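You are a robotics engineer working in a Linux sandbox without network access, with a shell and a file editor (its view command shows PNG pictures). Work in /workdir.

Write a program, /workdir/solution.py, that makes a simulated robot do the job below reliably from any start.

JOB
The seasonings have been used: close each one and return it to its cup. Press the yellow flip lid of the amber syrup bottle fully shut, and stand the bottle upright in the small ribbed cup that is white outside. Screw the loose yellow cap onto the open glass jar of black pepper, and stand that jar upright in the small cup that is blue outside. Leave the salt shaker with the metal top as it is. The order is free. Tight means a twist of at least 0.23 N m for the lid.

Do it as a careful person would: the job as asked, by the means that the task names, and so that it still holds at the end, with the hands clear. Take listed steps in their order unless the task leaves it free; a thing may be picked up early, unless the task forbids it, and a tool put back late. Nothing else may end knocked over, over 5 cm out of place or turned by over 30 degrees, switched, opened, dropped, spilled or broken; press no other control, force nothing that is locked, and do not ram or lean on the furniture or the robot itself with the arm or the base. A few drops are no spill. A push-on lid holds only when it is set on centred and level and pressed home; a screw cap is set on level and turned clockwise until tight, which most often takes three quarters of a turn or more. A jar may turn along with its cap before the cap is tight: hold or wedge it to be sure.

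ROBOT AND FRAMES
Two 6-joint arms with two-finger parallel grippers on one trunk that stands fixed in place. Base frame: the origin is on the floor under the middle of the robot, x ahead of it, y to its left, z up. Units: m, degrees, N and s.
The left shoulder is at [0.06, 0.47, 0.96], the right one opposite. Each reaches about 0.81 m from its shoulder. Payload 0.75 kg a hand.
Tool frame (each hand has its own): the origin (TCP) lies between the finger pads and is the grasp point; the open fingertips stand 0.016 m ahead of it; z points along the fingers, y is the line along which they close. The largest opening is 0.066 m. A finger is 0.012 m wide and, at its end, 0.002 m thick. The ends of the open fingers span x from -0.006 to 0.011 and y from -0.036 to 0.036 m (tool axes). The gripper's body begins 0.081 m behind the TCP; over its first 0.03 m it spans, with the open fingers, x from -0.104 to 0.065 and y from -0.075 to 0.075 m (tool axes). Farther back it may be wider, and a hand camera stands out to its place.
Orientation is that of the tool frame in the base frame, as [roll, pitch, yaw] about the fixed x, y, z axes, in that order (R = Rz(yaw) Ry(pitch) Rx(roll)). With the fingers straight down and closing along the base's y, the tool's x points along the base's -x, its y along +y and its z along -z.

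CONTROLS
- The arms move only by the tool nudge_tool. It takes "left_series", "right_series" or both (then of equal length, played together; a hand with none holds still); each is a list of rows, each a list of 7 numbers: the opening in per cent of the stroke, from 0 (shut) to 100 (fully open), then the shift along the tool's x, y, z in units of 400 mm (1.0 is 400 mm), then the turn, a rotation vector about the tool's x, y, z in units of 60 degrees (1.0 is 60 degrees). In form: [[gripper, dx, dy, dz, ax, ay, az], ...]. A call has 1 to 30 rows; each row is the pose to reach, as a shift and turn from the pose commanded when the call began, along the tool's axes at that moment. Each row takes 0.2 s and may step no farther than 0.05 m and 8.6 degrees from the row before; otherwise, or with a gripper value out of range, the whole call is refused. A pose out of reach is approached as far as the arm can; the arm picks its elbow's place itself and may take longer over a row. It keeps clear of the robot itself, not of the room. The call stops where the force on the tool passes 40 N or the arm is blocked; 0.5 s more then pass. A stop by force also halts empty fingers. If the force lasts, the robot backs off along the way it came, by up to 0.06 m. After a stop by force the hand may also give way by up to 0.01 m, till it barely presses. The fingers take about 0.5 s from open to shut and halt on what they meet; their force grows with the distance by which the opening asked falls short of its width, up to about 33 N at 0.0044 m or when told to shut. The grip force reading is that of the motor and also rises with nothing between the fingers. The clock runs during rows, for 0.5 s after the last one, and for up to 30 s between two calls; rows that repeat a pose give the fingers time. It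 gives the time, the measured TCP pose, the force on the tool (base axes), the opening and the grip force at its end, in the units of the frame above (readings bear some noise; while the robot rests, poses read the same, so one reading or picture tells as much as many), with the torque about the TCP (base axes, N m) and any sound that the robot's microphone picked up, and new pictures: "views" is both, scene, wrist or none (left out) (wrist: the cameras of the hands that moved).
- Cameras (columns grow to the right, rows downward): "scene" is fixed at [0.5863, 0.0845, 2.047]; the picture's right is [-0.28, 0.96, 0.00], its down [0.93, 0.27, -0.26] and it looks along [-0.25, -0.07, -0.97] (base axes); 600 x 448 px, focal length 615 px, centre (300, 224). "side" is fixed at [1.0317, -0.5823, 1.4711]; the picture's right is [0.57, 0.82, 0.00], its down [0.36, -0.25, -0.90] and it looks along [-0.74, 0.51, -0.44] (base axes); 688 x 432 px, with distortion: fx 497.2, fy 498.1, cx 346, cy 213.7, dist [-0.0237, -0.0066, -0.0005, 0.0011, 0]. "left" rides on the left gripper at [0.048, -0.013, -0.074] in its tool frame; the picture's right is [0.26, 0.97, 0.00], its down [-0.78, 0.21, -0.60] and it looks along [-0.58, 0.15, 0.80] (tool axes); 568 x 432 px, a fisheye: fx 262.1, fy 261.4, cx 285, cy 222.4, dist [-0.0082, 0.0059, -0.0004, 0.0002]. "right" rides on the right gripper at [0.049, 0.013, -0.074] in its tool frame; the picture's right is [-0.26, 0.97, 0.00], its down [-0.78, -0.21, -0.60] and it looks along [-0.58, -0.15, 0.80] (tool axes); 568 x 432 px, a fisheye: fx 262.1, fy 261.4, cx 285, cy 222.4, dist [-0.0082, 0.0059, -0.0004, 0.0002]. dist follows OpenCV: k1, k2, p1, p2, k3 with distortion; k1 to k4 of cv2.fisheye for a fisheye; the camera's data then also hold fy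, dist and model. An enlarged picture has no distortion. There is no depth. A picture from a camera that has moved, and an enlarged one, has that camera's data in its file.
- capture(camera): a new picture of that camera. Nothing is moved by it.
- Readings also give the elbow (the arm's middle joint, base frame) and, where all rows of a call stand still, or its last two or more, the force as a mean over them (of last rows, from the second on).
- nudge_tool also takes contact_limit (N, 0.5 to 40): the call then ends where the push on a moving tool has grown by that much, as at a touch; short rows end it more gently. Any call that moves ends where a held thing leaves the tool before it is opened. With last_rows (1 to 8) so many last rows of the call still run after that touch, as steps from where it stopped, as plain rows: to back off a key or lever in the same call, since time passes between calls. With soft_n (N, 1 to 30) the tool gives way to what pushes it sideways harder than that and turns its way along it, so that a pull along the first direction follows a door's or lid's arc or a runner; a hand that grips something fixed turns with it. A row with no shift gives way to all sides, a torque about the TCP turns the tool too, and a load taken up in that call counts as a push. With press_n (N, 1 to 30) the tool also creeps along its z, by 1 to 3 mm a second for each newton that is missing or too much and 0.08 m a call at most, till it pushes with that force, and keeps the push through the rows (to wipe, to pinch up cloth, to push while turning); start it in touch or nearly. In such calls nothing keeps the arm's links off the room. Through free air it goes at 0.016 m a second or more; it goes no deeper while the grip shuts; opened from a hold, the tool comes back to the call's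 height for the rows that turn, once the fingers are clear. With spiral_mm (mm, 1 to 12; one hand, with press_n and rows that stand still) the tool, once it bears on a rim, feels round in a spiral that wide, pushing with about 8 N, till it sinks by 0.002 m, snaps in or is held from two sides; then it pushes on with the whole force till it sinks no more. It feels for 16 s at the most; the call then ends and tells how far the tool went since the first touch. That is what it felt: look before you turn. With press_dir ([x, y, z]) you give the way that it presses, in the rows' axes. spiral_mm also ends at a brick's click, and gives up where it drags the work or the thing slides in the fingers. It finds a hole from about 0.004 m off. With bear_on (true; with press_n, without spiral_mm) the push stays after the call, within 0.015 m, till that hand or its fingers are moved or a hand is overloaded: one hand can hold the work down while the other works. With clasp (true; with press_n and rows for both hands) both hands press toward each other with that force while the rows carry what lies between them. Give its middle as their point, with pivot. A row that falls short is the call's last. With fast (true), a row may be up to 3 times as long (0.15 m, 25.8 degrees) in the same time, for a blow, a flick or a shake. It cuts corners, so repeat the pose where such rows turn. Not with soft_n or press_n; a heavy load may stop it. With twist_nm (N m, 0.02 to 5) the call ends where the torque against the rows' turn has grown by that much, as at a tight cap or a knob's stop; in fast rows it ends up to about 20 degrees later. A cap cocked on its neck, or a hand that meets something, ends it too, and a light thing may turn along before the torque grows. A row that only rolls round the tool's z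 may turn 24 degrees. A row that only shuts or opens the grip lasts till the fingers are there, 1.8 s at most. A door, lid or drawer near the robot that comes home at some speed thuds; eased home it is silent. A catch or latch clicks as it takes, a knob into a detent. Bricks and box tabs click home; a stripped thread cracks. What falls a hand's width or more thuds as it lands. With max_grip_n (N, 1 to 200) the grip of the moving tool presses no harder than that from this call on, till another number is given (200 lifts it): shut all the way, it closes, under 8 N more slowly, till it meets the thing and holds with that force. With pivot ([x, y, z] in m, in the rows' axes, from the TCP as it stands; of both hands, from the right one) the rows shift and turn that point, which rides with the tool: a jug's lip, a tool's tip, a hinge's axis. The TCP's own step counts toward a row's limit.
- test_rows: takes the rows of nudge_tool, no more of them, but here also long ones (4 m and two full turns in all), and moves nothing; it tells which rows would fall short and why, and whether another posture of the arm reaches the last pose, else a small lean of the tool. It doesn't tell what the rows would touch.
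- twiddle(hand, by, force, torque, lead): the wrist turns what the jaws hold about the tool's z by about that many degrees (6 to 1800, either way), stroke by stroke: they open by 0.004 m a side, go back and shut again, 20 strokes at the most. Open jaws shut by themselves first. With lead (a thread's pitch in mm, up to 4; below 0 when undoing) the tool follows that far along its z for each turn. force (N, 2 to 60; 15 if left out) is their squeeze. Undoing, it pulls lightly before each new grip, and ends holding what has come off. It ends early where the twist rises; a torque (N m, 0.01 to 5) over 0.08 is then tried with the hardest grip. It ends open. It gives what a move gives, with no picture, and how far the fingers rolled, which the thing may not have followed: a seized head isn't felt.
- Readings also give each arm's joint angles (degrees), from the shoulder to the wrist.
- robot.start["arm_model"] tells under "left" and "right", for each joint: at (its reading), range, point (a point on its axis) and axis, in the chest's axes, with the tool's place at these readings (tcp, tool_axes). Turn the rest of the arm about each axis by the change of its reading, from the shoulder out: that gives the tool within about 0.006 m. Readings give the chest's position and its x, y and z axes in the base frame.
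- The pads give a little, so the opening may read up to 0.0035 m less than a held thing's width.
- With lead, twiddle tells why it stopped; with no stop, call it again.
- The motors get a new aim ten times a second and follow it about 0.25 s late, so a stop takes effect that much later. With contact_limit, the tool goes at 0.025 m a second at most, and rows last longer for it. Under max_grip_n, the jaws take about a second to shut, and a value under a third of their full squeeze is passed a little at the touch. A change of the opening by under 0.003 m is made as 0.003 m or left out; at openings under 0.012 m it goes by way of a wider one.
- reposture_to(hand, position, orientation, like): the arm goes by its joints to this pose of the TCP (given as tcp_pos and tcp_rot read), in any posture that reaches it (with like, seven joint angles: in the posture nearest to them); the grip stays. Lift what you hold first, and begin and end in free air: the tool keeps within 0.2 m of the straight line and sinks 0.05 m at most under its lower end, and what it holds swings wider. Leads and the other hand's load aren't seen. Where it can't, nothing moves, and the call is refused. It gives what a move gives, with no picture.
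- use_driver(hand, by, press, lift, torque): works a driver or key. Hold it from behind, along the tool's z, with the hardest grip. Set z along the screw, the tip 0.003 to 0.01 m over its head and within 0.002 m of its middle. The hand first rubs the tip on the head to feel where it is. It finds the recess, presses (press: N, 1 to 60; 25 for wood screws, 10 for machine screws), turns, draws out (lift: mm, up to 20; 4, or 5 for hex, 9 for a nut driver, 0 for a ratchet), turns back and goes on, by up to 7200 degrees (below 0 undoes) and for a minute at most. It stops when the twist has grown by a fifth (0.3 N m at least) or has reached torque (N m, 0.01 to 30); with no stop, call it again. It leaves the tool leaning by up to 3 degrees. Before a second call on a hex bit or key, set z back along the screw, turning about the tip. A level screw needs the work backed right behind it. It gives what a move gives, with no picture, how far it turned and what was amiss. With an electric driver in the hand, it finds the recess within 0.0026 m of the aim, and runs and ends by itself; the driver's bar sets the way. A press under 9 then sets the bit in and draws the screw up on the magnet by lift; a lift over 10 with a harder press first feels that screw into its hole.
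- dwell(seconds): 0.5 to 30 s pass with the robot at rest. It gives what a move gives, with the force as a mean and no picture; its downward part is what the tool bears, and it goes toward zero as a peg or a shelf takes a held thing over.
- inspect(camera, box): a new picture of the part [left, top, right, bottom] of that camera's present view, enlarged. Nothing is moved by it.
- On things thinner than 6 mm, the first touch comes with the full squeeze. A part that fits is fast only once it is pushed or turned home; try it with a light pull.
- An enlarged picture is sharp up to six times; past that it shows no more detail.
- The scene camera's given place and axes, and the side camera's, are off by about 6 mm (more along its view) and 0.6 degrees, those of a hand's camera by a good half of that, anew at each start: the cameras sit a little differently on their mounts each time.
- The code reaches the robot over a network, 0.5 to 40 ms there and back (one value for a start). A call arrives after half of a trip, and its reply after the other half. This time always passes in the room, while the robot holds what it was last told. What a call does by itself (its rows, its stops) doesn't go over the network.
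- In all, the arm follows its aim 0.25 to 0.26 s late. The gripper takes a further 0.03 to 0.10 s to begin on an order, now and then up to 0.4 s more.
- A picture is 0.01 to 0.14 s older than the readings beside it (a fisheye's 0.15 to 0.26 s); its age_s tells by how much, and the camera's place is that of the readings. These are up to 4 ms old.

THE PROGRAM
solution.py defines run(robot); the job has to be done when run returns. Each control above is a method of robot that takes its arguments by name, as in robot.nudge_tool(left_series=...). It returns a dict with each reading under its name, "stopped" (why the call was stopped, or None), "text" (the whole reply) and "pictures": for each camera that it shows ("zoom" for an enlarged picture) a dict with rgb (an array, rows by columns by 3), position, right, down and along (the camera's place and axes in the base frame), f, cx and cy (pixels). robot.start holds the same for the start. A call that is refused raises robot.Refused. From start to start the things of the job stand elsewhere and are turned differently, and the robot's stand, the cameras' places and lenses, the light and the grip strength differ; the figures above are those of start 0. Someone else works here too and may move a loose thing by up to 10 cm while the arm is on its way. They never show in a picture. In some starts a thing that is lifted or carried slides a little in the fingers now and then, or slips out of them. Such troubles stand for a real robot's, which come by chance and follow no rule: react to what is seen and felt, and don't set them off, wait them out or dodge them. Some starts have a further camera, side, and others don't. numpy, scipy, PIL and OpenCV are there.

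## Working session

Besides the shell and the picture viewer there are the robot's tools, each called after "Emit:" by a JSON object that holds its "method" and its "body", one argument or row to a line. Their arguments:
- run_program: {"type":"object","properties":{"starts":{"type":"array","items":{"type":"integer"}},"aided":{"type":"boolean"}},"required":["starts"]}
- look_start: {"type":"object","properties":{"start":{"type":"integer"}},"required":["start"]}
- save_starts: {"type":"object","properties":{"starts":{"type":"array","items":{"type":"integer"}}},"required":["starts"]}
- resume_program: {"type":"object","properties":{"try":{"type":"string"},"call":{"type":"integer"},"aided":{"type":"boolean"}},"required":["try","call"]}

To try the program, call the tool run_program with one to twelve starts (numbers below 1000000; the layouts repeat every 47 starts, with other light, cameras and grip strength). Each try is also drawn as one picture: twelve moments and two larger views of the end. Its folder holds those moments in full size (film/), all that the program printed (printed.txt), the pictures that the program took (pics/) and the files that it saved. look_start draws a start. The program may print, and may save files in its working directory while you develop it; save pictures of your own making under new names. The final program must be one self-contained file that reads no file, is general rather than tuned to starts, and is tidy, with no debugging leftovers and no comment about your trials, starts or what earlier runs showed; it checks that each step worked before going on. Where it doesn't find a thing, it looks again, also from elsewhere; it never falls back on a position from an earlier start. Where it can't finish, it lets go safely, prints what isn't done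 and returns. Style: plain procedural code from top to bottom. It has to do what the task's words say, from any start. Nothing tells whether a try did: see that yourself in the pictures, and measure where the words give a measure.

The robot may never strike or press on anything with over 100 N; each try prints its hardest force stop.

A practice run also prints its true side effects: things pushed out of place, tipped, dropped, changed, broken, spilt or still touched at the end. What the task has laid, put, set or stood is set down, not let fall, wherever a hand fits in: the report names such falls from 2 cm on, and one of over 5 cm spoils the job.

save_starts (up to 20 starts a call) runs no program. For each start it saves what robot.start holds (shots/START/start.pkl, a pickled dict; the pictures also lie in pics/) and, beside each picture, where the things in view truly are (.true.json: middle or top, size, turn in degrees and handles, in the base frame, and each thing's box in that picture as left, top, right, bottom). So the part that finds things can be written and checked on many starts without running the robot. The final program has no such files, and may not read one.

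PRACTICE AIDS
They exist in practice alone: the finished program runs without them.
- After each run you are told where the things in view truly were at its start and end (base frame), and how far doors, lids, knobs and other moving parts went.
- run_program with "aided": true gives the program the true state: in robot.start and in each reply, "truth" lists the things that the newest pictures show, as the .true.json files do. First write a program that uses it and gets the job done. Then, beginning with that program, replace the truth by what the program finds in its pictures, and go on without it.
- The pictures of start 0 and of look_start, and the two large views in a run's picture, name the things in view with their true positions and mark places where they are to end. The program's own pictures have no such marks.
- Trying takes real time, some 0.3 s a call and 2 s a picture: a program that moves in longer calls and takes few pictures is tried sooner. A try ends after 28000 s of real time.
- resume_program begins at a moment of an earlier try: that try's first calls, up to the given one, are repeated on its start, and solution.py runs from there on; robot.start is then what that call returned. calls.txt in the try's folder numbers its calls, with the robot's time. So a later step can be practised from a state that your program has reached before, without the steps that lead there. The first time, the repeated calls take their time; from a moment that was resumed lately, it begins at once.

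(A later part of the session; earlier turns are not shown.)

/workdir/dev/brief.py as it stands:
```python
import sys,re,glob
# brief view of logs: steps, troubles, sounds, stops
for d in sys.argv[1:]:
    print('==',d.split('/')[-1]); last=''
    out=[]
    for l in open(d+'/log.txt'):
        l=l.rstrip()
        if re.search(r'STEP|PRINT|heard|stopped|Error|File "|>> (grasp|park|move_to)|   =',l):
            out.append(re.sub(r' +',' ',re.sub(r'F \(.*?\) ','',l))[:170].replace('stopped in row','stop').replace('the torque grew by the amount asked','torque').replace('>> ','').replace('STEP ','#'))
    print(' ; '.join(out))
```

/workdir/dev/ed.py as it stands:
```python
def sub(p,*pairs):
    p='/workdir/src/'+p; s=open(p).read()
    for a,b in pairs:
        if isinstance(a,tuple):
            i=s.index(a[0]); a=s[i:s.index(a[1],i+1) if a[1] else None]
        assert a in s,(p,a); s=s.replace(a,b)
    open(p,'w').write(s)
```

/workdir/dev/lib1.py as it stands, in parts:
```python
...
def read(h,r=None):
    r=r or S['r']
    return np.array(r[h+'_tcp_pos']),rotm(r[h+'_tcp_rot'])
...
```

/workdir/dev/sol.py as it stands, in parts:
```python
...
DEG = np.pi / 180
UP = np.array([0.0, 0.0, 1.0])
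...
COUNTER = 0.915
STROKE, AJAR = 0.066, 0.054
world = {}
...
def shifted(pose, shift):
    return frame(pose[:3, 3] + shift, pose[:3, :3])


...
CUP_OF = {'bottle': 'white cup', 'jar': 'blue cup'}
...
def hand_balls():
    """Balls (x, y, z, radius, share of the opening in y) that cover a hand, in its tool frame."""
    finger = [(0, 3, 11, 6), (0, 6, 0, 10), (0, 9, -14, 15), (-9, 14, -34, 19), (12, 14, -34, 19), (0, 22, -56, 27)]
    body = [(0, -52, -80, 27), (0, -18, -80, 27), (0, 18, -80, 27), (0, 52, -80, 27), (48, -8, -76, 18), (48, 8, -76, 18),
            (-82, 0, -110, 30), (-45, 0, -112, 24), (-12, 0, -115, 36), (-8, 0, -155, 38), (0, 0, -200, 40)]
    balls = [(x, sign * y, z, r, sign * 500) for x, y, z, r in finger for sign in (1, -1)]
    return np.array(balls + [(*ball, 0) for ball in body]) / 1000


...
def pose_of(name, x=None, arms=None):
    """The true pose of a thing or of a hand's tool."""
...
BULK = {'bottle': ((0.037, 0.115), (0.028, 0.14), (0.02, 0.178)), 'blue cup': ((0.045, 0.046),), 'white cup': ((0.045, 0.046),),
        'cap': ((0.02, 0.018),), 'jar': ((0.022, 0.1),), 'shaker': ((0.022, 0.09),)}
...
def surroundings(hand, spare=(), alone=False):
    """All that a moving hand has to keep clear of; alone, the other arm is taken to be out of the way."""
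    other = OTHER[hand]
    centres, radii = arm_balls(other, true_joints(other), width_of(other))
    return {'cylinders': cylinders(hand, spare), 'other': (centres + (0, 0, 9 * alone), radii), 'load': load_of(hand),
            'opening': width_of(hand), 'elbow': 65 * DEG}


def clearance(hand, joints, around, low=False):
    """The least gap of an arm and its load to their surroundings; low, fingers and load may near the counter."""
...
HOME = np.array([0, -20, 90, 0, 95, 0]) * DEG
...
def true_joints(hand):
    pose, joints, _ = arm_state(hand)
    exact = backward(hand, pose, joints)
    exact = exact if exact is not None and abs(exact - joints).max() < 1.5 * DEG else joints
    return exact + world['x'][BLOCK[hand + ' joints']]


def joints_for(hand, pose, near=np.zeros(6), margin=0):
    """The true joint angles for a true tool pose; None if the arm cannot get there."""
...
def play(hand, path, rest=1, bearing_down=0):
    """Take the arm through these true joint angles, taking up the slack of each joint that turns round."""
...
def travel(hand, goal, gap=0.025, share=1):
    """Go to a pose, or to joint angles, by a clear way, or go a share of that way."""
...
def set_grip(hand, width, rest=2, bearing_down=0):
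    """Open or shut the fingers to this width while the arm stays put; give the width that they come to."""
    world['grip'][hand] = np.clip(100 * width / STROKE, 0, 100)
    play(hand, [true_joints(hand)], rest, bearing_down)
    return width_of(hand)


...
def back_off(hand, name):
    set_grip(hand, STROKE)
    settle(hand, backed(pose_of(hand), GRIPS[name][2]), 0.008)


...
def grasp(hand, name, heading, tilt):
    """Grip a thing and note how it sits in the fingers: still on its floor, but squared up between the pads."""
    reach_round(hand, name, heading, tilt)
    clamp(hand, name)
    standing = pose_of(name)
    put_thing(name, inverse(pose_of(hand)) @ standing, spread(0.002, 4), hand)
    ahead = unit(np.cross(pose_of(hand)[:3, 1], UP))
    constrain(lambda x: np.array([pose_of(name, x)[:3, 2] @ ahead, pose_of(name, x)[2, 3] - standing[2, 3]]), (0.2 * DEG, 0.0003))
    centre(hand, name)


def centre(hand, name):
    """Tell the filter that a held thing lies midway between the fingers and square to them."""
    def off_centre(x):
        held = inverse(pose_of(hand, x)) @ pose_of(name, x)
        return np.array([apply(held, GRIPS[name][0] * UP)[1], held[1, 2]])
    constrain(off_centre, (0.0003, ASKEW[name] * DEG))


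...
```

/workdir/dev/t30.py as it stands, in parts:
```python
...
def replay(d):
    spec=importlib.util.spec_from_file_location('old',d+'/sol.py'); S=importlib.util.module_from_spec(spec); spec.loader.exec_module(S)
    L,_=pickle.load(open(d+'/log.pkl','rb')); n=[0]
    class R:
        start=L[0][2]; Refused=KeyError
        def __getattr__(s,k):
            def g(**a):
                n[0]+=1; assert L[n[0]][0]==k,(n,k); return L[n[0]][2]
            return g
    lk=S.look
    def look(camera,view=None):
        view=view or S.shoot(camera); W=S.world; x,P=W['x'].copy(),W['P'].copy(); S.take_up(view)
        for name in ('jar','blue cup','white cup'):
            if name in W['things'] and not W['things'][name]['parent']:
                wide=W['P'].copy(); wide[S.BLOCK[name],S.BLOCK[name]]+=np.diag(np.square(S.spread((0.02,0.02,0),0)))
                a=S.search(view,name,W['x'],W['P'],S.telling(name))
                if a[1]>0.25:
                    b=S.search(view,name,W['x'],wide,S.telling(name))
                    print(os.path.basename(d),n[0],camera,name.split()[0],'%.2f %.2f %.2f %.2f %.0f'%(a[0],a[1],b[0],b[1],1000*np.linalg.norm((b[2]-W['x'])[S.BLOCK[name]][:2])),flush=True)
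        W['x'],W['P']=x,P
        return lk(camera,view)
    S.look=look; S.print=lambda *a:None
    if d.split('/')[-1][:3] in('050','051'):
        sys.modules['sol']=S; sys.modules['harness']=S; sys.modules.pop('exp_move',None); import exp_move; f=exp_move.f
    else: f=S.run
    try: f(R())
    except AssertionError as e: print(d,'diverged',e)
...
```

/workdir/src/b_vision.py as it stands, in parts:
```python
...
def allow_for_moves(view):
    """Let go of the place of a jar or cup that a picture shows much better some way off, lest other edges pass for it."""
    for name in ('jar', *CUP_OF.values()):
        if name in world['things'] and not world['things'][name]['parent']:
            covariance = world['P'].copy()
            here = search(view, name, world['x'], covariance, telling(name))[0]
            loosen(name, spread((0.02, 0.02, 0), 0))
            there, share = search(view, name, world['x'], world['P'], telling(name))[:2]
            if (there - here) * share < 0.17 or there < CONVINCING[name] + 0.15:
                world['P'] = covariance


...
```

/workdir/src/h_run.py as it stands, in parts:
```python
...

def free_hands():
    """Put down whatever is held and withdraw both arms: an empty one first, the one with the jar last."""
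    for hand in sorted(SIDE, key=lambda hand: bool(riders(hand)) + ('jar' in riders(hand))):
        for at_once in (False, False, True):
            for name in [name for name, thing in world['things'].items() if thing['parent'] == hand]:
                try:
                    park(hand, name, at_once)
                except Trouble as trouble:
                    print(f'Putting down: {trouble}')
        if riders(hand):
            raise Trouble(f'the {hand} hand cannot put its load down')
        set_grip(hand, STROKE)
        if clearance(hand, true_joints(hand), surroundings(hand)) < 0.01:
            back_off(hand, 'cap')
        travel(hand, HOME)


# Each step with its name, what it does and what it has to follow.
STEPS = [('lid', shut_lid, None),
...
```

```bash
cd /workdir/dev; cat > /tmp/e.py <<'EOF'
from ed import sub
sub('h_run.py', ('''def free_hands():
''','''def withdraw(hand):
    """Take an empty hand home: first back from what it is next to, and up over all things whose place is in doubt."""
    set_grip(hand, STROKE)
    if clearance(hand, true_joints(hand), surroundings(hand)) < 0.01:
        back_off(hand, 'cap')
    start, around, path = pose_of(hand), surroundings(hand), [true_joints(hand)]
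    level = max([COUNTER + BULK[name][-1][1] + 0.1 for name in world['lost']], default=0)
    for rise in np.arange(0.02, level - start[2, 3], 0.02):
        joints = joints_for(hand, shifted(start, rise * UP), path[-1])
        if joints is None or joints[2] < 50 * DEG or clearance(hand, joints, around) < 0.01:
            break
        path.append(joints)
    play(hand, path[1:])
    travel(hand, HOME)


def free_hands():
'''),
('''        set_grip(hand, STROKE)
        if clearance(hand, true_joints(hand), surroundings(hand)) < 0.01:
            back_off(hand, 'cap')
        travel(hand, HOME)


# Each''','''        withdraw(hand)


# Each'''))
sub('b_vision.py', ('''a jar or cup that a picture shows much better some way off, lest other edges pass for it."""
    for name in ('jar', *CUP_OF.values()):''','''a thing that a picture shows much better some way off, lest other edges pass for it."""
    for name in (*CUP_OF, *CUP_OF.values()):'''))
EOF
cp ../src/b_vision.py /tmp/b_vision_before.py; PYTHONPATH=. python /tmp/e.py; cd ..; cp /tmp/b_vision_before.py src/b_vision.py; bash dev/build.sh; grep -n "world\['lost'\]" src/*.py
sed -e "s/for name in ('jar','blue cup','white cup'):/for name in ('bottle',):/; s/in('050','051')/in('050','051','053')/" dev/t30.py > dev/t31.py
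cd dev; (time python t31.py ../runs/053_start211 ../runs/040_start146 ../runs/040_start162 ../runs/040_start165 > /tmp/b1.txt 2>&1) 2>&1 | grep real &
(python t31.py ../runs/040_start175 ../runs/040_start176 ../runs/040_start179 ../runs/040_start180 ../runs/040_start183 > /tmp/b2.txt 2>&1); wait; wc -l /tmp/b1.txt /tmp/b2.txt; cat /tmp/b1.txt /tmp/b2.txt | awk '($7-$5)*$8>0.05 || $5<0.55'
```

```text
src/b_vision.py:372:    world['lost'].discard('cap')
src/b_vision.py:389:    fallen = name in world['lost'] and (name == 'bottle' or name == 'jar' and 'cap on' in world['done'])
src/b_vision.py:400:    world['lost'].discard(name)
src/d_task.py:14:    world['lost'].add(name)
src/d_task.py:113:    for name in sorted(world['lost']):
src/d_task.py:136:        world['lost'].add(name)
src/d_task.py:138:    world['lost'].discard(name)
src/f_carry.py:79:        world['lost'].add(name)
src/f_carry.py:219:    world['lost'].add(name)
src/h_run.py:27:    level = max([COUNTER + BULK[name][-1][1] + 0.1 for name in world['lost']], default=0)
Still running in the background as job /tmp/bash_jobs.1000/d82a86af974d (pid 12669).
```

```bash
cd /workdir; ps aux | grep t31 | head; wc -l /tmp/b1.txt /tmp/b2.txt; cat /tmp/b1.txt /tmp/b2.txt | awk '($7-$5)*$8>0.05 || $5<0.55'
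```

```text
agent    12843  0.0  0.0   4320  2664 ?        S    11:13   0:00 grep t31
  89 /tmp/b1.txt
  69 /tmp/b2.txt
 158 total
053_start211 25 right bottle 0.08 0.65 0.73 0.65 48
053_start211 65 scene bottle 0.04 0.33 0.60 0.31 54
053_start211 66 right bottle 0.45 0.64 0.45 0.64 4
053_start211 68 right bottle 0.36 0.52 0.57 0.47 57
053_start211 178 left bottle 0.47 1.00 0.46 1.00 4
040_start162 25 left bottle 0.27 0.33 0.39 0.35 12
../runs/040_start162 diverged ([90], 'nudge_tool')
040_start175 200 left bottle 0.51 0.27 0.52 0.27 32
040_start176 24 left bottle 0.33 0.47 0.33 0.47 3
040_start180 85 left bottle 0.61 0.48 0.73 0.44 47
040_start180 112 left bottle 0.54 0.43 0.57 0.43 22
```

```bash
cd /workdir/dev; pkill -f t31.py; cat > /tmp/e.py <<'EOF'
from ed import sub
sub('b_vision.py', ('''a jar or cup that a picture shows much better some way off, lest other edges pass for it."""
    for name in ('jar', *CUP_OF.values()):''','''a thing that a picture shows much better some way off, lest other edges pass for it."""
    for name in (*CUP_OF, *CUP_OF.values()):'''))
EOF
PYTHONPATH=. python /tmp/e.py; cd ..; bash dev/build.sh; python -c "import ast;ast.parse(open('dev/sol.py').read())"; cp dev/exp_move.py dev/exp.py
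```

```text
(no output)
```

Emit:
{"method": "run_program", "body": {
  "starts": [211,215,216]
}}

```text
start 211: the program ran to its end; ended at 608 s after 316 calls; force stops 0; side effects: none; picture: runs/054_start211/film.png
truly, at the start (base frame, m): cane syrup bottle flip lid middle [0.534, -0.064, 1.102], turned to 80.0 degrees (shut 0.0, open 150.0); cane syrup bottle middle [0.551, -0.073, 0.998], turned 63.0 degrees; fat dish top [0.437, -0.287, 0.923], turned -40.0 degrees; spice jar middle [0.379, 0.13, 0.965], turned -35.0 degrees; ramekin top [0.553, 0.247, 0.923], turned 41.0 degrees; salt shaker middle [0.45, -0.436, 0.959], turned -90.0 degrees; drippings dish middle [0.437, -0.287, 0.938], turned -40.0 degrees; ramekin middle [0.553, 0.247, 0.938], turned 41.0 degrees; lid middle [0.45, 0.154, 0.924], turned -90.0 degrees
truly, at the end (base frame, m): cane syrup bottle flip lid middle [0.415, -0.328, 1.094], turned to -0.0 degrees (shut 0.0, open 150.0); cane syrup bottle middle [0.414, -0.328, 1.006], turned 46.0 degrees; fat dish top [0.413, -0.329, 0.923], turned -42.0 degrees; spice jar middle [0.553, 0.246, 0.973], turned -13.0 degrees; ramekin top [0.553, 0.247, 0.923], turned 41.0 degrees; salt shaker middle [0.45, -0.436, 0.959], turned -90.0 degrees; drippings dish middle [0.413, -0.329, 0.938], turned -42.0 degrees; lid middle [0.553, 0.246, 1.018], turned 114.0 degrees; ramekin middle [0.553, 0.247, 0.938], turned 41.0 degrees
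truly, parts that move: cane syrup bottle flip lid turns from 0 (shut) to 150 (open) degrees: 80 at the start, -0 to 80 on the way, -0 at the end
FAKE need bottle [55. 24.] early
Starting afresh: the bottle has moved
FAKE carry bottle [-42. -64.] late
FAKE need jar cap [ 31. -11.] late
Starting afresh: the cap has moved
FAKE carry cap [-5. 35.] late
FAKE need jar blue cup [95. 29.] early
Starting afresh: the jar is not where it was

start 215: the program ran to its end; ended at 554 s after 309 calls; force stops 0; side effects: none; picture: runs/054_start215/film.png
truly, at the start (base frame, m): cane syrup bottle flip lid middle [0.504, -0.159, 1.102], turned to 80.0 degrees (shut 0.0, open 150.0); cane syrup bottle middle [0.49, -0.146, 0.998], turned -133.0 degrees; fat dish top [0.347, -0.39, 0.923], turned -60.0 degrees; spice jar middle [0.454, -0.061, 0.965], turned 154.0 degrees; ramekin top [0.41, 0.312, 0.923], turned 129.0 degrees; drippings dish middle [0.347, -0.39, 0.938], turned -60.0 degrees; salt shaker middle [0.45, -0.481, 0.959], turned -90.0 degrees; ramekin middle [0.41, 0.312, 0.938], turned 129.0 degrees
truly, at the end (base frame, m): cane syrup bottle flip lid middle [0.348, -0.388, 1.094], turned to -0.0 degrees (shut 0.0, open 150.0); cane syrup bottle middle [0.348, -0.389, 1.006], turned -160.0 degrees; fat dish top [0.347, -0.39, 0.923], turned -60.0 degrees; spice jar middle [0.413, 0.311, 0.973], turned -163.0 degrees; ramekin top [0.41, 0.312, 0.923], turned 129.0 degrees; lid middle [0.413, 0.311, 1.018], turned 42.0 degrees; salt shaker middle [0.45, -0.481, 0.959], turned -90.0 degrees; drippings dish middle [0.347, -0.39, 0.938], turned -60.0 degrees; ramekin middle [0.41, 0.312, 0.938], turned 129.0 degrees
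truly, parts that move: cane syrup bottle flip lid turns from 0 (shut) to 150 (open) degrees: 80 at the start, -0 to 80 on the way, -0 at the end
FAKE need bottle [ 18. -75.] late
Starting afresh: the bottle is not where it was
Starting afresh: the right arm was stopped: stopped in row 14 (right hand): the held thing left the tool; the commanded pose is now the measured one
FAKE carry jar [ 25. -84.] late

start 216: the program ran to its end; ended at 452 s after 254 calls; force stops 0; side effects: none; picture: runs/054_start216/film.png
truly, at the start (base frame, m): cane syrup bottle flip lid middle [0.482, -0.074, 1.102], turned to 80.0 degrees (shut 0.0, open 150.0); cane syrup bottle middle [0.476, -0.092, 0.998], turned -19.0 degrees; fat dish top [0.38, -0.329, 0.923], turned 168.0 degrees; spice jar middle [0.332, 0.08, 0.965], turned 37.0 degrees; ramekin top [0.381, 0.198, 0.923], turned 58.0 degrees; drippings dish middle [0.38, -0.329, 0.938], turned 168.0 degrees; salt shaker middle [0.485, -0.4, 0.959], turned -90.0 degrees; ramekin middle [0.381, 0.198, 0.938], turned 58.0 degrees; lid middle [0.485, 0.19, 0.924], turned -90.0 degrees
truly, at the end (base frame, m): cane syrup bottle flip lid middle [0.379, -0.328, 1.094], turned to -0.0 degrees (shut 0.0, open 150.0); cane syrup bottle middle [0.38, -0.328, 1.006], turned -37.0 degrees; fat dish top [0.38, -0.329, 0.923], turned 168.0 degrees; spice jar middle [0.379, 0.199, 0.973], turned 54.0 degrees; ramekin top [0.381, 0.198, 0.923], turned 58.0 degrees; salt shaker middle [0.485, -0.4, 0.959], turned -90.0 degrees; drippings dish middle [0.38, -0.329, 0.938], turned 168.0 degrees; lid middle [0.379, 0.199, 1.018], turned -10.0 degrees; ramekin middle [0.381, 0.198, 0.938], turned 58.0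 degrees
truly, parts that move: cane syrup bottle flip lid turns from 0 (shut) to 150 (open) degrees: 80 at the start, -0 to 80 on the way, -0 at the end
FAKE need bottle [66.  7.] late
Starting afresh: the bottle is not where it was
FAKE need jar cap [ 23. -62.] late
Starting afresh: the cap has moved
FAKE carry cap [40. -9.] early
```

```bash
cd /workdir; python dev/brief.py runs/054_start215 | cut -c1-1500; n=$(grep -n "held thing left" runs/054_start215/log.txt | head -1 | cut -d: -f1); sed -n "$((n-14)),$((n+16))p" runs/054_start215/log.txt | cut -c1-220
```

```text
== 054_start215
[21] #lid ; [22] PRINT FAKE need bottle [ 18. -75.] late ; [25] PRINT Starting afresh: the bottle is not where it was ; [45] #lid ; [51] = 83.27728876007588 ; [57] nudge r 25 (477.6 -159.9 1112.9) Mz 0.06 j6 1 w0.0 heard: click ; [61] = 0.5113545783123586 ; [61] #bottle ; [62] move_to bottle ; [62] grasp right bottle 35 50 ; [85] nudge r 19 (380.2 -269.3 1129.3) Mz 0.01 j6 6 w0.0 stop 14 (right hand): the held thing left the tool; ; [85] PRINT Starting afresh: the right arm was stopped: stop 14 (right hand): the held thing left the tool; the commanded pose is now the measured one ; [86] park right bottle ; [108] #bottle ; [109] move_to bottle ; [109] grasp right bottle 36 30 ; [151] #cap on ; [152] move_to jar ; [152] grasp right jar 46 50 ; [178] move_to cap ; [178] grasp left cap -58 0 ; [200] grasp right jar 64 80 ; [225] nudge l 6 press_n=4 spiral_mm=3 (350.5 123.6 1019.9) Mz 0.0 j6 1 w37.5 the left tool went since the first touch: [-0.0008, 0.0017, -0.0114] | stop 6 (left ; [230] #cap ; [253] nudge l 20 press_n=3 twist_nm=0.2 (351.3 123.7 1023.6) Mz -0.39 j6 84 w38.1 stop 5 (left hand): torque; ; [269] #jar ; [270] move_to jar ; [270] grasp left jar -50 30 ; [284] PRINT FAKE carry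 jar [ 25. -84.] late
[74] nudge r 3  (490.5 -164.9 1104.3) F (-8 -5 -4) Mz -0.03 j6 1 w36.7 
[75] >> study_hold right bottle
[75] >> side_view left
[76] nudge l 24  (326.2 170.8 1178.2) F (-9 11 -12) Mz 0.0 j6 1 w66.1 
[77] nudge l 4  (299.0 129.0 1176.6) F (-7 14 -12) Mz -0.01 j6 2 w66.1 
[79] nudge l 24  (365.2 430.4 1176.9) F (12 -2 10) Mz -0.08 j6 2 w66.1 
[80] nudge l 4  (352.3 468.4 1175.7) F (13 -1 9) Mz -0.06 j6 1 w66.1 
[81] LOOK 78 left left .93/1.0 bottle .84/.7 blue .86/.8 cap .98/1.0 jar .53/1.0 shaker .28/.4 | err  
[81] LOOK 78 left left .93/1.0 bottle .87/.7 blue .89/.8 cap .98/1.0 jar .51/1.0 shaker .29/.4 | err  
[81] LOOK 81 right right .71/.8 bottle .86/.6 lid .74/.8 blue .78/.5 cap .97/1.0 jar .29/.3 | err  
[82] nudge r 5  (490.9 -164.7 1122.5) F (-2 -3 -13) Mz 0.0 j6 1 w36.7 
[83] LOOK 83 right right .75/.9 bottle .89/.5 lid .77/.8 blue .77/.5 cap .97/.9 | err  
[84] LOOK 84 scene bottle .84/.5 blue .86/1.0 cap .93/1.0 jar .48/1.0 white .57/.9 | err  
[84] >> hover right bottle 1
[85] nudge r 19  (380.2 -269.3 1129.3) F (-1 -1 -0) Mz 0.01 j6 6 w0.0 stopped in row 14 (right hand): the held thing left the tool; 
[85] PRINT Starting afresh: the right arm was stopped: stopped in row 14 (right hand): the held thing left the tool; the commanded pose is now the measured one
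[85] >> free_hands
[86] nudge l 3  (352.5 467.2 1175.2) F (-5 2 -3) Mz -0.05 j6 1 w66.1 
[86] >> park right bottle
[86] >> release right bottle 52
[87] nudge r 3  (380.3 -269.4 1129.6) F (9 4 3) Mz 0.04 j6 6 w65.8 
[88] nudge r 9  (339.8 -292.4 1168.3) F (5 0 -8) Mz 0.08 j6 6 w65.8 
[89] nudge r 3  (339.3 -292.8 1169.6) F (7 4 -1) Mz 0.07 j6 6 w65.8 
[90] nudge r 2  (336.9 -294.0 1193.5) F (-6 -4 -10) Mz 0.01 j6 6 w65.8 
[91] nudge r 19  (343.7 -484.4 1173.2) F (-9 1 -12) Mz -0.08 j6 0 w65.8 
[91] >> survey
[92] LOOK 92 scene blue .86/1.0 cap .93/1.0 jar .52/1.0 white .59/1.0 shaker .49/1.0 | err  
[93] nudge l 12  (373.5 360.8 1185.2) F (-10 6 -11) Mz -0.04 j6 11 w66.1 
[95] nudge l 10  (364.9 209.0 1184.8) F (-10 9 -12) Mz 0.04 j6 -9 w66.1 
[97] nudge l 11  (343.4 126.2 1184.7) F (-9 15 -15) Mz -0.19 j6 34 w66.1 
[99] nudge l 24  (373.1 425.2 1179.3) F (12 -4 11) Mz 0.03 j6 7 w66.1 
```

```bash
cd /workdir; cat > /tmp/lint.py <<'EOF'
import ast,sys,collections,builtins
src=open('/workdir/dev/sol.py').read(); T=ast.parse(src)
loads=collections.Counter(n.id for n in ast.walk(T) if isinstance(n,ast.Name) and isinstance(n.ctx,ast.Load))
top=[]
for n in T.body:
    if isinstance(n,(ast.FunctionDef,ast.ClassDef)): top.append(n.name)
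    elif isinstance(n,ast.Assign): top+=[m.id for t in n.targets for m in ast.walk(t) if isinstance(m,ast.Name)]
    elif isinstance(n,(ast.Import,ast.ImportFrom)): top+=[a.asname or a.name for a in n.names]
print('unused top',[t for t in top if not loads[t]]); print('dups',[t for t,c in collections.Counter(top).items() if c>1])
for f in T.body:
    if isinstance(f,ast.FunctionDef):
        st={n.id for n in ast.walk(f) if isinstance(n,ast.Name) and isinstance(n.ctx,ast.Store)}|{a.arg for n in ast.walk(f) if isinstance(n,ast.arguments) for a in n.args+n.kwonlyargs+[x for x in (n.vararg,n.kwarg) if x]}|{n.name for n in ast.walk(f) if isinstance(n,ast.ExceptHandler) and n.name}|{n.name for n in ast.walk(f) if isinstance(n,ast.FunctionDef) and n is not f}
        ld={n.id for n in ast.walk(f) if isinstance(n,ast.Name) and isinstance(n.ctx,ast.Load)}
        un=[s for s in st-ld if s!='_']; und=[l for l in ld-st if l not in top and not hasattr(builtins,l)]
        sh=[s for s in st if s in top]
        if un or und or sh: print(f.name,'unused',un,'undefined',und,'shadows',sh)
print('longest',max(map(len,src.split('\n'))),'lines',src.count('\n'))
EOF
python /tmp/lint.py; grep -n -i -E "trial|start [0-9]|debug|truth|open\(|pickle|earlier|TODO" dev/sol.py; grep -n "print(" dev/sol.py; awk 'length>140' dev/sol.py | cut -c1-170
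```

```text
unused top ['run']
dups []
rings unused [] undefined [] shadows ['centre']
hand_balls unused [] undefined [] shadows ['finger']
robot_depth unused [] undefined [] shadows ['centre']
search unused [] undefined [] shadows ['centre']
longest 140 lines 1920
1428:    thing, x, covariance, trials = world['things'][name], world['x'], world['P'], []
1442:        trials.append((total, handicap, world['things'][name], *prior))
1443:    total, handicap, world['things'][name], world['x'], world['P'] = max(trials, key=lambda trial: trial[0])
1876:                    print(f'Putting down: {trouble}')
1911:            print(f'Starting afresh: {trouble}')
1917:        print(f'Cannot withdraw: {trouble}')
1920:            print(f'Not done: {complaint}')
```

```bash
cd /workdir; sed -i 's/^def centre(hand, name):/def square_hold(hand, name):/; s/^    centre(hand, name)/    square_hold(hand, name)/; s/\btrials\b/outcomes/g; s/lambda trial: trial\[0\]/lambda outcome: outcome[0]/' src/f_carry.py
sed -i 's/^    finger = \[(0, 3, 11, 6)/    fingers = [(0, 3, 11, 6)/; s/for x, y, z, r in finger for sign/for x, y, z, r in fingers for sign/' src/c_motion.py src/a_model.py
bash dev/build.sh; python /tmp/lint.py; grep -n "centre(" dev/sol.py; cp dev/sol.py solution.py; cp dev/sol.py dev/sol_055.py; python -c "import solution"; rm -rf __pycache__ o_0*.jpg; ls
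```

```text
unused top ['run']
dups []
longest 140 lines 1920
1386:    def off_centre(x):
dev
pics
runs
shots
solution.py
src
start0
```

Emit:
{"method": "run_program", "body": {
  "starts": [235,236,237,238,239,240,241,242,243,244,245,246]
}}

```text
start 235: the program ran to its end; ended at 404 s after 246 calls; force stops 0; side effects: none; picture: runs/055_start235/film.png
truly, at the start (base frame, m): cane syrup bottle flip lid middle [0.46, -0.044, 1.102], turned to 80.0 degrees (shut 0.0, open 150.0); cane syrup bottle middle [0.477, -0.052, 0.998], turned 65.0 degrees; fat dish top [0.543, -0.241, 0.923], turned -4.0 degrees; spice jar middle [0.496, 0.088, 0.965], turned -179.0 degrees; ramekin top [0.46, 0.344, 0.923], turned -90.0 degrees; ramekin middle [0.46, 0.344, 0.938], turned -90.0 degrees; salt shaker middle [0.5, -0.356, 0.959], turned -90.0 degrees; lid middle [0.5, 0.234, 0.924], turned -90.0 degrees; drippings dish middle [0.543, -0.241, 0.938], turned -4.0 degrees
truly, at the end (base frame, m): cane syrup bottle flip lid middle [0.543, -0.24, 1.094], turned to -0.0 degrees (shut 0.0, open 150.0); cane syrup bottle middle [0.543, -0.24, 1.006], turned 45.0 degrees; fat dish top [0.543, -0.241, 0.923], turned -4.0 degrees; spice jar middle [0.461, 0.344, 0.973], turned -157.0 degrees; ramekin top [0.46, 0.344, 0.923], turned -90.0 degrees; lid middle [0.461, 0.344, 1.018], turned 30.0 degrees; ramekin middle [0.46, 0.344, 0.938], turned -90.0 degrees; salt shaker middle [0.5, -0.356, 0.959], turned -90.0 degrees; drippings dish middle [0.543, -0.241, 0.938], turned -4.0 degrees
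truly, parts that move: cane syrup bottle flip lid turns from 0 (shut) to 150 (open) degrees: 80 at the start, -0 to 80 on the way, -0 at the end

start 236: the program ran to its end; ended at 407 s after 244 calls; force stops 0; side effects: none; picture: runs/055_start236/film.png
truly, at the start (base frame, m): cane syrup bottle flip lid middle [0.429, -0.134, 1.102], turned to 80.0 degrees (shut 0.0, open 150.0); cane syrup bottle middle [0.447, -0.14, 0.998], turned 73.0 degrees; fat dish top [0.475, -0.356, 0.923], turned 66.0 degrees; spice jar middle [0.437, 0.008, 0.965], turned -168.0 degrees; ramekin top [0.521, 0.182, 0.923], turned 43.0 degrees; salt shaker middle [0.45, -0.506, 0.959], turned -90.0 degrees; drippings dish middle [0.475, -0.356, 0.938], turned 66.0 degrees; ramekin middle [0.521, 0.182, 0.938], turned 43.0 degrees
truly, at the end (base frame, m): cane syrup bottle flip lid middle [0.476, -0.354, 1.094], turned to -0.0 degrees (shut 0.0, open 150.0); cane syrup bottle middle [0.475, -0.354, 1.006], turned 51.0 degrees; fat dish top [0.475, -0.356, 0.923], turned 66.0 degrees; spice jar middle [0.523, 0.181, 0.973], turned -143.0 degrees; ramekin top [0.521, 0.182, 0.923], turned 43.0 degrees; salt shaker middle [0.45, -0.506, 0.959], turned -90.0 degrees; drippings dish middle [0.475, -0.356, 0.938], turned 66.0 degrees; lid middle [0.523, 0.181, 1.018], turned 41.0 degrees; ramekin middle [0.521, 0.182, 0.938], turned 43.0 degrees
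truly, parts that move: cane syrup bottle flip lid turns from 0 (shut) to 150 (open) degrees: 80 at the start, -0 to 80 on the way, -0 at the end

start 237: the program ran to its end; ended at 401 s after 236 calls; force stops 0; side effects: none; picture: runs/055_start237/film.png
truly, at the start (base frame, m): cane syrup bottle flip lid middle [0.498, -0.08, 1.102], turned to 80.0 degrees (shut 0.0, open 150.0); cane syrup bottle middle [0.491, -0.098, 0.998], turned -22.0 degrees; fat dish top [0.4, -0.264, 0.923], turned 177.0 degrees; spice jar middle [0.427, 0.115, 0.965], turned -93.0 degrees; ramekin top [0.395, 0.252, 0.923], turned 125.0 degrees; salt shaker middle [0.5, -0.39, 0.959], turned -90.0 degrees; drippings dish middle [0.4, -0.264, 0.938], turned 177.0 degrees; ramekin middle [0.395, 0.252, 0.938], turned 125.0 degrees; lid middle [0.5, 0.2, 0.924], turned -90.0 degrees
truly, at the end (base frame, m): cane syrup bottle flip lid middle [0.401, -0.261, 1.094], turned to -0.0 degrees (shut 0.0, open 150.0); cane syrup bottle middle [0.401, -0.261, 1.006], turned -31.0 degrees; fat dish top [0.4, -0.264, 0.923], turned 178.0 degrees; spice jar middle [0.398, 0.252, 0.973], turned -83.0 degrees; ramekin top [0.395, 0.252, 0.923], turned 125.0 degrees; lid middle [0.398, 0.252, 1.018], turned 6.0 degrees; salt shaker middle [0.5, -0.39, 0.959], turned -90.0 degrees; drippings dish middle [0.4, -0.264, 0.938], turned 178.0 degrees; ramekin middle [0.395, 0.252, 0.938], turned 125.0 degrees
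truly, parts that move: cane syrup bottle flip lid turns from 0 (shut) to 150 (open) degrees: 80 at the start, -0 to 80 on the way, -0 at the end

start 238: the program ran to its end; ended at 430 s after 252 calls; force stops 0; side effects: none; picture: runs/055_start238/film.png
truly, at the start (base frame, m): cane syrup bottle flip lid middle [0.545, 0.029, 1.102], turned to 80.0 degrees (shut 0.0, open 150.0); cane syrup bottle middle [0.535, 0.013, 0.998], turned -33.0 degrees; spice jar middle [0.403, 0.04, 0.965], turned -111.0 degrees; ramekin top [0.43, 0.333, 0.923], turned -19.0 degrees; ramekin middle [0.43, 0.333, 0.938], turned -19.0 degrees; salt shaker middle [0.571, -0.4, 0.959], turned -90.0 degrees; drippings dish middle [0.458, -0.223, 0.938], turned -72.0 degrees
truly, at the end (base frame, m): cane syrup bottle flip lid middle [0.462, -0.223, 1.094], turned to -0.0 degrees (shut 0.0, open 150.0); cane syrup bottle middle [0.462, -0.223, 1.006], turned -47.0 degrees; fat dish top [0.459, -0.224, 0.923], turned -72.0 degrees; spice jar middle [0.432, 0.332, 0.973], turned -87.0 degrees; ramekin top [0.43, 0.333, 0.923], turned -19.0 degrees; lid middle [0.432, 0.332, 1.018], turned 15.0 degrees; ramekin middle [0.43, 0.333, 0.938], turned -19.0 degrees; salt shaker middle [0.571, -0.4, 0.959], turned -90.0 degrees; drippings dish middle [0.459, -0.224, 0.938], turned -72.0 degrees
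truly, parts that move: cane syrup bottle flip lid turns from 0 (shut) to 150 (open) degrees: 80 at the start, -0 to 80 on the way, -0 at the end

start 239: the program ran to its end; ended at 580 s after 334 calls; force stops 0; side effects: none; picture: runs/055_start239/film.png
truly, at the start (base frame, m): cane syrup bottle flip lid middle [0.388, -0.162, 1.102], turned to 80.0 degrees (shut 0.0, open 150.0); cane syrup bottle middle [0.384, -0.143, 0.998], turned -169.0 degrees; fat dish top [0.5, -0.186, 0.923], turned -140.0 degrees; spice jar middle [0.466, -0.052, 0.965], turned -159.0 degrees; ramekin top [0.442, 0.173, 0.923], turned -35.0 degrees; salt shaker middle [0.5, -0.522, 0.959], turned -90.0 degrees; ramekin middle [0.442, 0.173, 0.938], turned -35.0 degrees; drippings dish middle [0.5, -0.186, 0.938], turned -140.0 degrees
truly, at the end (base frame, m): cane syrup bottle flip lid middle [0.498, -0.183, 1.094], turned to -0.0 degrees (shut 0.0, open 150.0); cane syrup bottle middle [0.498, -0.184, 1.006], turned 179.0 degrees; fat dish top [0.5, -0.186, 0.923], turned -140.0 degrees; spice jar middle [0.445, 0.172, 0.973], turned -127.0 degrees; ramekin top [0.442, 0.173, 0.923], turned -35.0 degrees; salt shaker middle [0.5, -0.522, 0.959], turned -90.0 degrees; lid middle [0.445, 0.172, 1.018], turned -14.0 degrees; ramekin middle [0.442, 0.173, 0.938], turned -35.0 degrees; drippings dish middle [0.5, -0.186, 0.938], turned -140.0 degrees
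truly, parts that move: cane syrup bottle flip lid turns from 0 (shut) to 150 (open) degrees: 80 at the start, -0 to 80 on the way, -0 at the end
Starting afresh: the cap is not where it was

start 240: the program ran to its end; ended at 414 s after 241 calls; force stops 0; side effects: none; picture: runs/055_start240/film.png
truly, at the start (base frame, m): cane syrup bottle flip lid middle [0.447, -0.109, 1.102], turned to 80.0 degrees (shut 0.0, open 150.0); cane syrup bottle middle [0.465, -0.103, 0.998], turned 107.0 degrees; fat dish top [0.505, -0.226, 0.923], turned 139.0 degrees; spice jar middle [0.463, 0.041, 0.965], turned -68.0 degrees; ramekin top [0.584, 0.379, 0.923], turned -32.0 degrees; salt shaker middle [0.534, -0.35, 0.959], turned -90.0 degrees; ramekin middle [0.584, 0.379, 0.938], turned -32.0 degrees; drippings dish middle [0.505, -0.226, 0.938], turned 139.0 degrees; lid middle [0.534, 0.24, 0.924], turned -90.0 degrees
truly, at the end (base frame, m): cane syrup bottle flip lid middle [0.505, -0.226, 1.094], turned to -0.0 degrees (shut 0.0, open 150.0); cane syrup bottle middle [0.504, -0.226, 1.006], turned 93.0 degrees; fat dish top [0.505, -0.226, 0.923], turned 139.0 degrees; spice jar middle [0.587, 0.379, 0.973], turned -25.0 degrees; ramekin top [0.584, 0.379, 0.923], turned -32.0 degrees; lid middle [0.587, 0.379, 1.018], turned 7.0 degrees; salt shaker middle [0.534, -0.35, 0.959], turned -90.0 degrees; ramekin middle [0.584, 0.379, 0.938], turned -32.0 degrees; drippings dish middle [0.505, -0.226, 0.938], turned 139.0 degrees
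truly, parts that move: cane syrup bottle flip lid turns from 0 (shut) to 150 (open) degrees: 80 at the start, -0 to 80 on the way, -0 at the end

start 241: the program ran to its end; ended at 387 s after 234 calls; force stops 0; side effects: none; picture: runs/055_start241/film.png
truly, at the start (base frame, m): cane syrup bottle flip lid middle [0.521, 0.083, 1.102], turned to 80.0 degrees (shut 0.0, open 150.0); cane syrup bottle middle [0.524, 0.064, 0.998], turned 10.0 degrees; fat dish top [0.539, -0.187, 0.923], turned 23.0 degrees; spice jar middle [0.44, 0.156, 0.965], turned -131.0 degrees; ramekin top [0.381, 0.287, 0.923], turned -86.0 degrees; ramekin middle [0.381, 0.287, 0.938], turned -86.0 degrees; salt shaker middle [0.5, -0.358, 0.959], turned -90.0 degrees; lid middle [0.5, 0.232, 0.924], turned -90.0 degrees; drippings dish middle [0.539, -0.187, 0.938], turned 23.0 degrees
truly, at the end (base frame, m): cane syrup bottle flip lid middle [0.54, -0.188, 1.094], turned to -0.0 degrees (shut 0.0, open 150.0); cane syrup bottle middle [0.54, -0.188, 1.006], turned -9.0 degrees; fat dish top [0.539, -0.187, 0.923], turned 23.0 degrees; spice jar middle [0.383, 0.287, 0.973], turned -121.0 degrees; ramekin top [0.381, 0.287, 0.923], turned -86.0 degrees; lid middle [0.383, 0.287, 1.018], turned 9.0 degrees; salt shaker middle [0.5, -0.358, 0.959], turned -90.0 degrees; ramekin middle [0.381, 0.287, 0.938], turned -86.0 degrees; drippings dish middle [0.539, -0.187, 0.938], turned 23.0 degrees
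truly, parts that move: cane syrup bottle flip lid turns from 0 (shut) to 150 (open) degrees: 80 at the start, -0 to 80 on the way, -0 at the end

start 242: the program ran to its end; ended at 429 s after 257 calls; force stops 0; side effects: none; picture: runs/055_start242/film.png
truly, at the start (base frame, m): cane syrup bottle flip lid middle [0.519, -0.046, 1.102], turned to 80.0 degrees (shut 0.0, open 150.0); cane syrup bottle middle [0.526, -0.028, 0.998], turned 159.0 degrees; fat dish top [0.487, -0.217, 0.923], turned 58.0 degrees; spice jar middle [0.381, -0.023, 0.965], turned -124.0 degrees; ramekin top [0.359, 0.348, 0.923], turned -25.0 degrees; salt shaker middle [0.387, -0.4, 0.959], turned -90.0 degrees; ramekin middle [0.359, 0.348, 0.938], turned -25.0 degrees; lid middle [0.387, 0.19, 0.924], turned -90.0 degrees; drippings dish middle [0.487, -0.217, 0.938], turned 58.0 degrees
truly, at the end (base frame, m): cane syrup bottle flip lid middle [0.49, -0.216, 1.094], turned to -0.0 degrees (shut 0.0, open 150.0); cane syrup bottle middle [0.49, -0.216, 1.006], turned 143.0 degrees; fat dish top [0.487, -0.217, 0.923], turned 58.0 degrees; spice jar middle [0.361, 0.349, 0.973], turned -98.0 degrees; ramekin top [0.359, 0.348, 0.923], turned -25.0 degrees; lid middle [0.361, 0.349, 1.018], turned 63.0 degrees; salt shaker middle [0.387, -0.4, 0.959], turned -90.0 degrees; ramekin middle [0.359, 0.348, 0.938], turned -25.0 degrees; drippings dish middle [0.487, -0.217, 0.938], turned 58.0 degrees
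truly, parts that move: cane syrup bottle flip lid turns from 0 (shut) to 150 (open) degrees: 80 at the start, -0 to 80 on the way, -0 at the end

start 243: the program ran to its end; ended at 457 s after 255 calls; force stops 0; side effects: none; picture: runs/055_start243/film.png
truly, at the start (base frame, m): cane syrup bottle flip lid middle [0.534, -0.052, 1.102], turned to 80.0 degrees (shut 0.0, open 150.0); cane syrup bottle middle [0.52, -0.065, 0.998], turned -48.0 degrees; fat dish top [0.476, -0.224, 0.923], turned -46.0 degrees; spice jar middle [0.471, 0.027, 0.965], turned 52.0 degrees; ramekin top [0.41, 0.287, 0.923], turned -90.0 degrees; salt shaker middle [0.45, -0.413, 0.959], turned -90.0 degrees; ramekin middle [0.41, 0.287, 0.938], turned -90.0 degrees; drippings dish middle [0.476, -0.224, 0.938], turned -46.0 degrees; lid middle [0.45, 0.177, 0.924], turned -90.0 degrees
truly, at the end (base frame, m): cane syrup bottle flip lid middle [0.475, -0.223, 1.094], turned to 0.0 degrees (shut 0.0, open 150.0); cane syrup bottle middle [0.476, -0.222, 1.006], turned -60.0 degrees; fat dish top [0.476, -0.224, 0.923], turned -46.0 degrees; spice jar middle [0.409, 0.287, 0.973], turned 77.0 degrees; ramekin top [0.41, 0.287, 0.923], turned -90.0 degrees; lid middle [0.409, 0.287, 1.018], turned 19.0 degrees; salt shaker middle [0.45, -0.413, 0.959], turned -90.0 degrees; ramekin middle [0.41, 0.287, 0.938], turned -90.0 degrees; drippings dish middle [0.476, -0.224, 0.938], turned -46.0 degrees
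truly, parts that move: cane syrup bottle flip lid turns from 0 (shut) to 150 (open) degrees: 80 at the start, -0 to 80 on the way, 0 at the end

start 244: the program ran to its end; ended at 359 s after 219 calls; force stops 0; side effects: none; picture: runs/055_start244/film.png
truly, at the start (base frame, m): cane syrup bottle flip lid middle [0.487, -0.027, 1.102], turned to 80.0 degrees (shut 0.0, open 150.0); cane syrup bottle middle [0.504, -0.036, 0.998], turned 63.0 degrees; fat dish top [0.384, -0.019, 0.923], turned 110.0 degrees; spice jar middle [0.336, 0.195, 0.965], turned -172.0 degrees; ramekin top [0.543, 0.458, 0.923], turned 145.0 degrees; salt shaker middle [0.45, -0.287, 0.959], turned -90.0 degrees; lid middle [0.45, 0.303, 0.924], turned -90.0 degrees; ramekin middle [0.543, 0.458, 0.938], turned 145.0 degrees; soap spout collar middle [0.634, -0.646, 1.031], turned to 0.0 degrees (shut 0.0, open 60.0); soap pump middle [0.634, -0.662, 1.053], slid to -0.0 (shut 0.0, open 0.014); disposer button middle [0.628, -0.542, 0.933], slid to -0.0 (shut 0.0, open 0.006)
truly, at the end (base frame, m): cane syrup bottle flip lid middle [0.386, -0.018, 1.094], turned to -0.0 degrees (shut 0.0, open 150.0); cane syrup bottle middle [0.385, -0.018, 1.006], turned 73.0 degrees; spice jar middle [0.546, 0.459, 0.973], turned -134.0 degrees; ramekin top [0.543, 0.458, 0.923], turned 145.0 degrees; lid middle [0.546, 0.459, 1.018], turned 18.0 degrees; salt shaker middle [0.45, -0.287, 0.959], turned -90.0 degrees; ramekin middle [0.543, 0.458, 0.938], turned 145.0 degrees; soap pump middle [0.634, -0.662, 1.053], slid to -0.0 (shut 0.0, open 0.014); soap spout collar middle [0.634, -0.646, 1.031], turned to 0.0 degrees (shut 0.0, open 60.0); disposer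 button middle [0.628, -0.542, 0.933], slid to -0.0 (shut 0.0, open 0.006)
truly, parts that move: cane syrup bottle flip lid turns from 0 (shut) to 150 (open) degrees: 80 at the start, -0 to 80 on the way, -0 at the end; soap spout collar turns from 0 (shut) to 60 (open) degrees: 0 at the start, 0 to 0 on the way, 0 at the end; soap pump slides from 0 (shut) to 14 (open) mm: -0 at the start, -0 to -0 on the way, -0 at the end; disposer button slides from 0 (shut) to 6 (open) mm: -0 at the start, -0 to -0 on the way, -0 at the end

start 245: the program ran to its end; ended at 407 s after 236 calls; force stops 0; side effects: none; picture: runs/055_start245/film.png
truly, at the start (base frame, m): cane syrup bottle flip lid middle [0.428, 0.135, 1.102], turned to 80.0 degrees (shut 0.0, open 150.0); cane syrup bottle middle [0.418, 0.151, 0.998], turned -150.0 degrees; fat dish top [0.343, -0.098, 0.923], turned 58.0 degrees; spice jar middle [0.534, 0.195, 0.965], turned -175.0 degrees; ramekin top [0.41, 0.432, 0.923], turned -90.0 degrees; salt shaker middle [0.45, -0.268, 0.959], turned -90.0 degrees; lid middle [0.45, 0.322, 0.924], turned -90.0 degrees; ramekin middle [0.41, 0.432, 0.938], turned -90.0 degrees; drippings dish middle [0.343, -0.098, 0.938], turned 58.0 degrees
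truly, at the end (base frame, m): cane syrup bottle flip lid middle [0.341, -0.098, 1.094], turned to -0.0 degrees (shut 0.0, open 150.0); cane syrup bottle middle [0.341, -0.098, 1.006], turned -171.0 degrees; fat dish top [0.342, -0.098, 0.923], turned 58.0 degrees; spice jar middle [0.41, 0.432, 0.973], turned -152.0 degrees; ramekin top [0.41, 0.432, 0.923], turned -90.0 degrees; lid middle [0.41, 0.432, 1.018], turned 39.0 degrees; ramekin middle [0.41, 0.432, 0.938], turned -90.0 degrees; salt shaker middle [0.45, -0.268, 0.959], turned -90.0 degrees
truly, parts that move: cane syrup bottle flip lid turns from 0 (shut) to 150 (open) degrees: 80 at the start, -0 to 80 on the way, -0 at the end

start 246: the program ran to its end; ended at 387 s after 233 calls; force stops 0; side effects: none; picture: runs/055_start246/film.png
truly, at the start (base frame, m): cane syrup bottle flip lid middle [0.591, -0.176, 1.102], turned to 80.0 degrees (shut 0.0, open 150.0); cane syrup bottle middle [0.597, -0.158, 0.998], turned 163.0 degrees; fat dish top [0.566, -0.31, 0.923], turned 39.0 degrees; spice jar middle [0.386, 0.025, 0.965], turned -29.0 degrees; ramekin top [0.585, 0.171, 0.923], turned -98.0 degrees; salt shaker middle [0.5, -0.523, 0.959], turned -90.0 degrees; drippings dish middle [0.566, -0.31, 0.938], turned 39.0 degrees
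truly, at the end (base frame, m): cane syrup bottle flip lid middle [0.567, -0.309, 1.094], turned to -0.0 degrees (shut 0.0, open 150.0); cane syrup bottle middle [0.567, -0.31, 1.006], turned 151.0 degrees; fat dish top [0.566, -0.31, 0.923], turned 39.0 degrees; spice jar middle [0.586, 0.171, 0.973], turned -6.0 degrees; ramekin top [0.585, 0.171, 0.923], turned -98.0 degrees; salt shaker middle [0.5, -0.523, 0.959], turned -90.0 degrees; drippings dish middle [0.566, -0.31, 0.938], turned 39.0 degrees; lid middle [0.586, 0.171, 1.018], turned 21.0 degrees
truly, parts that move: cane syrup bottle flip lid turns from 0 (shut) to 150 (open) degrees: 80 at the start, -0 to 80 on the way, -0 at the end
```

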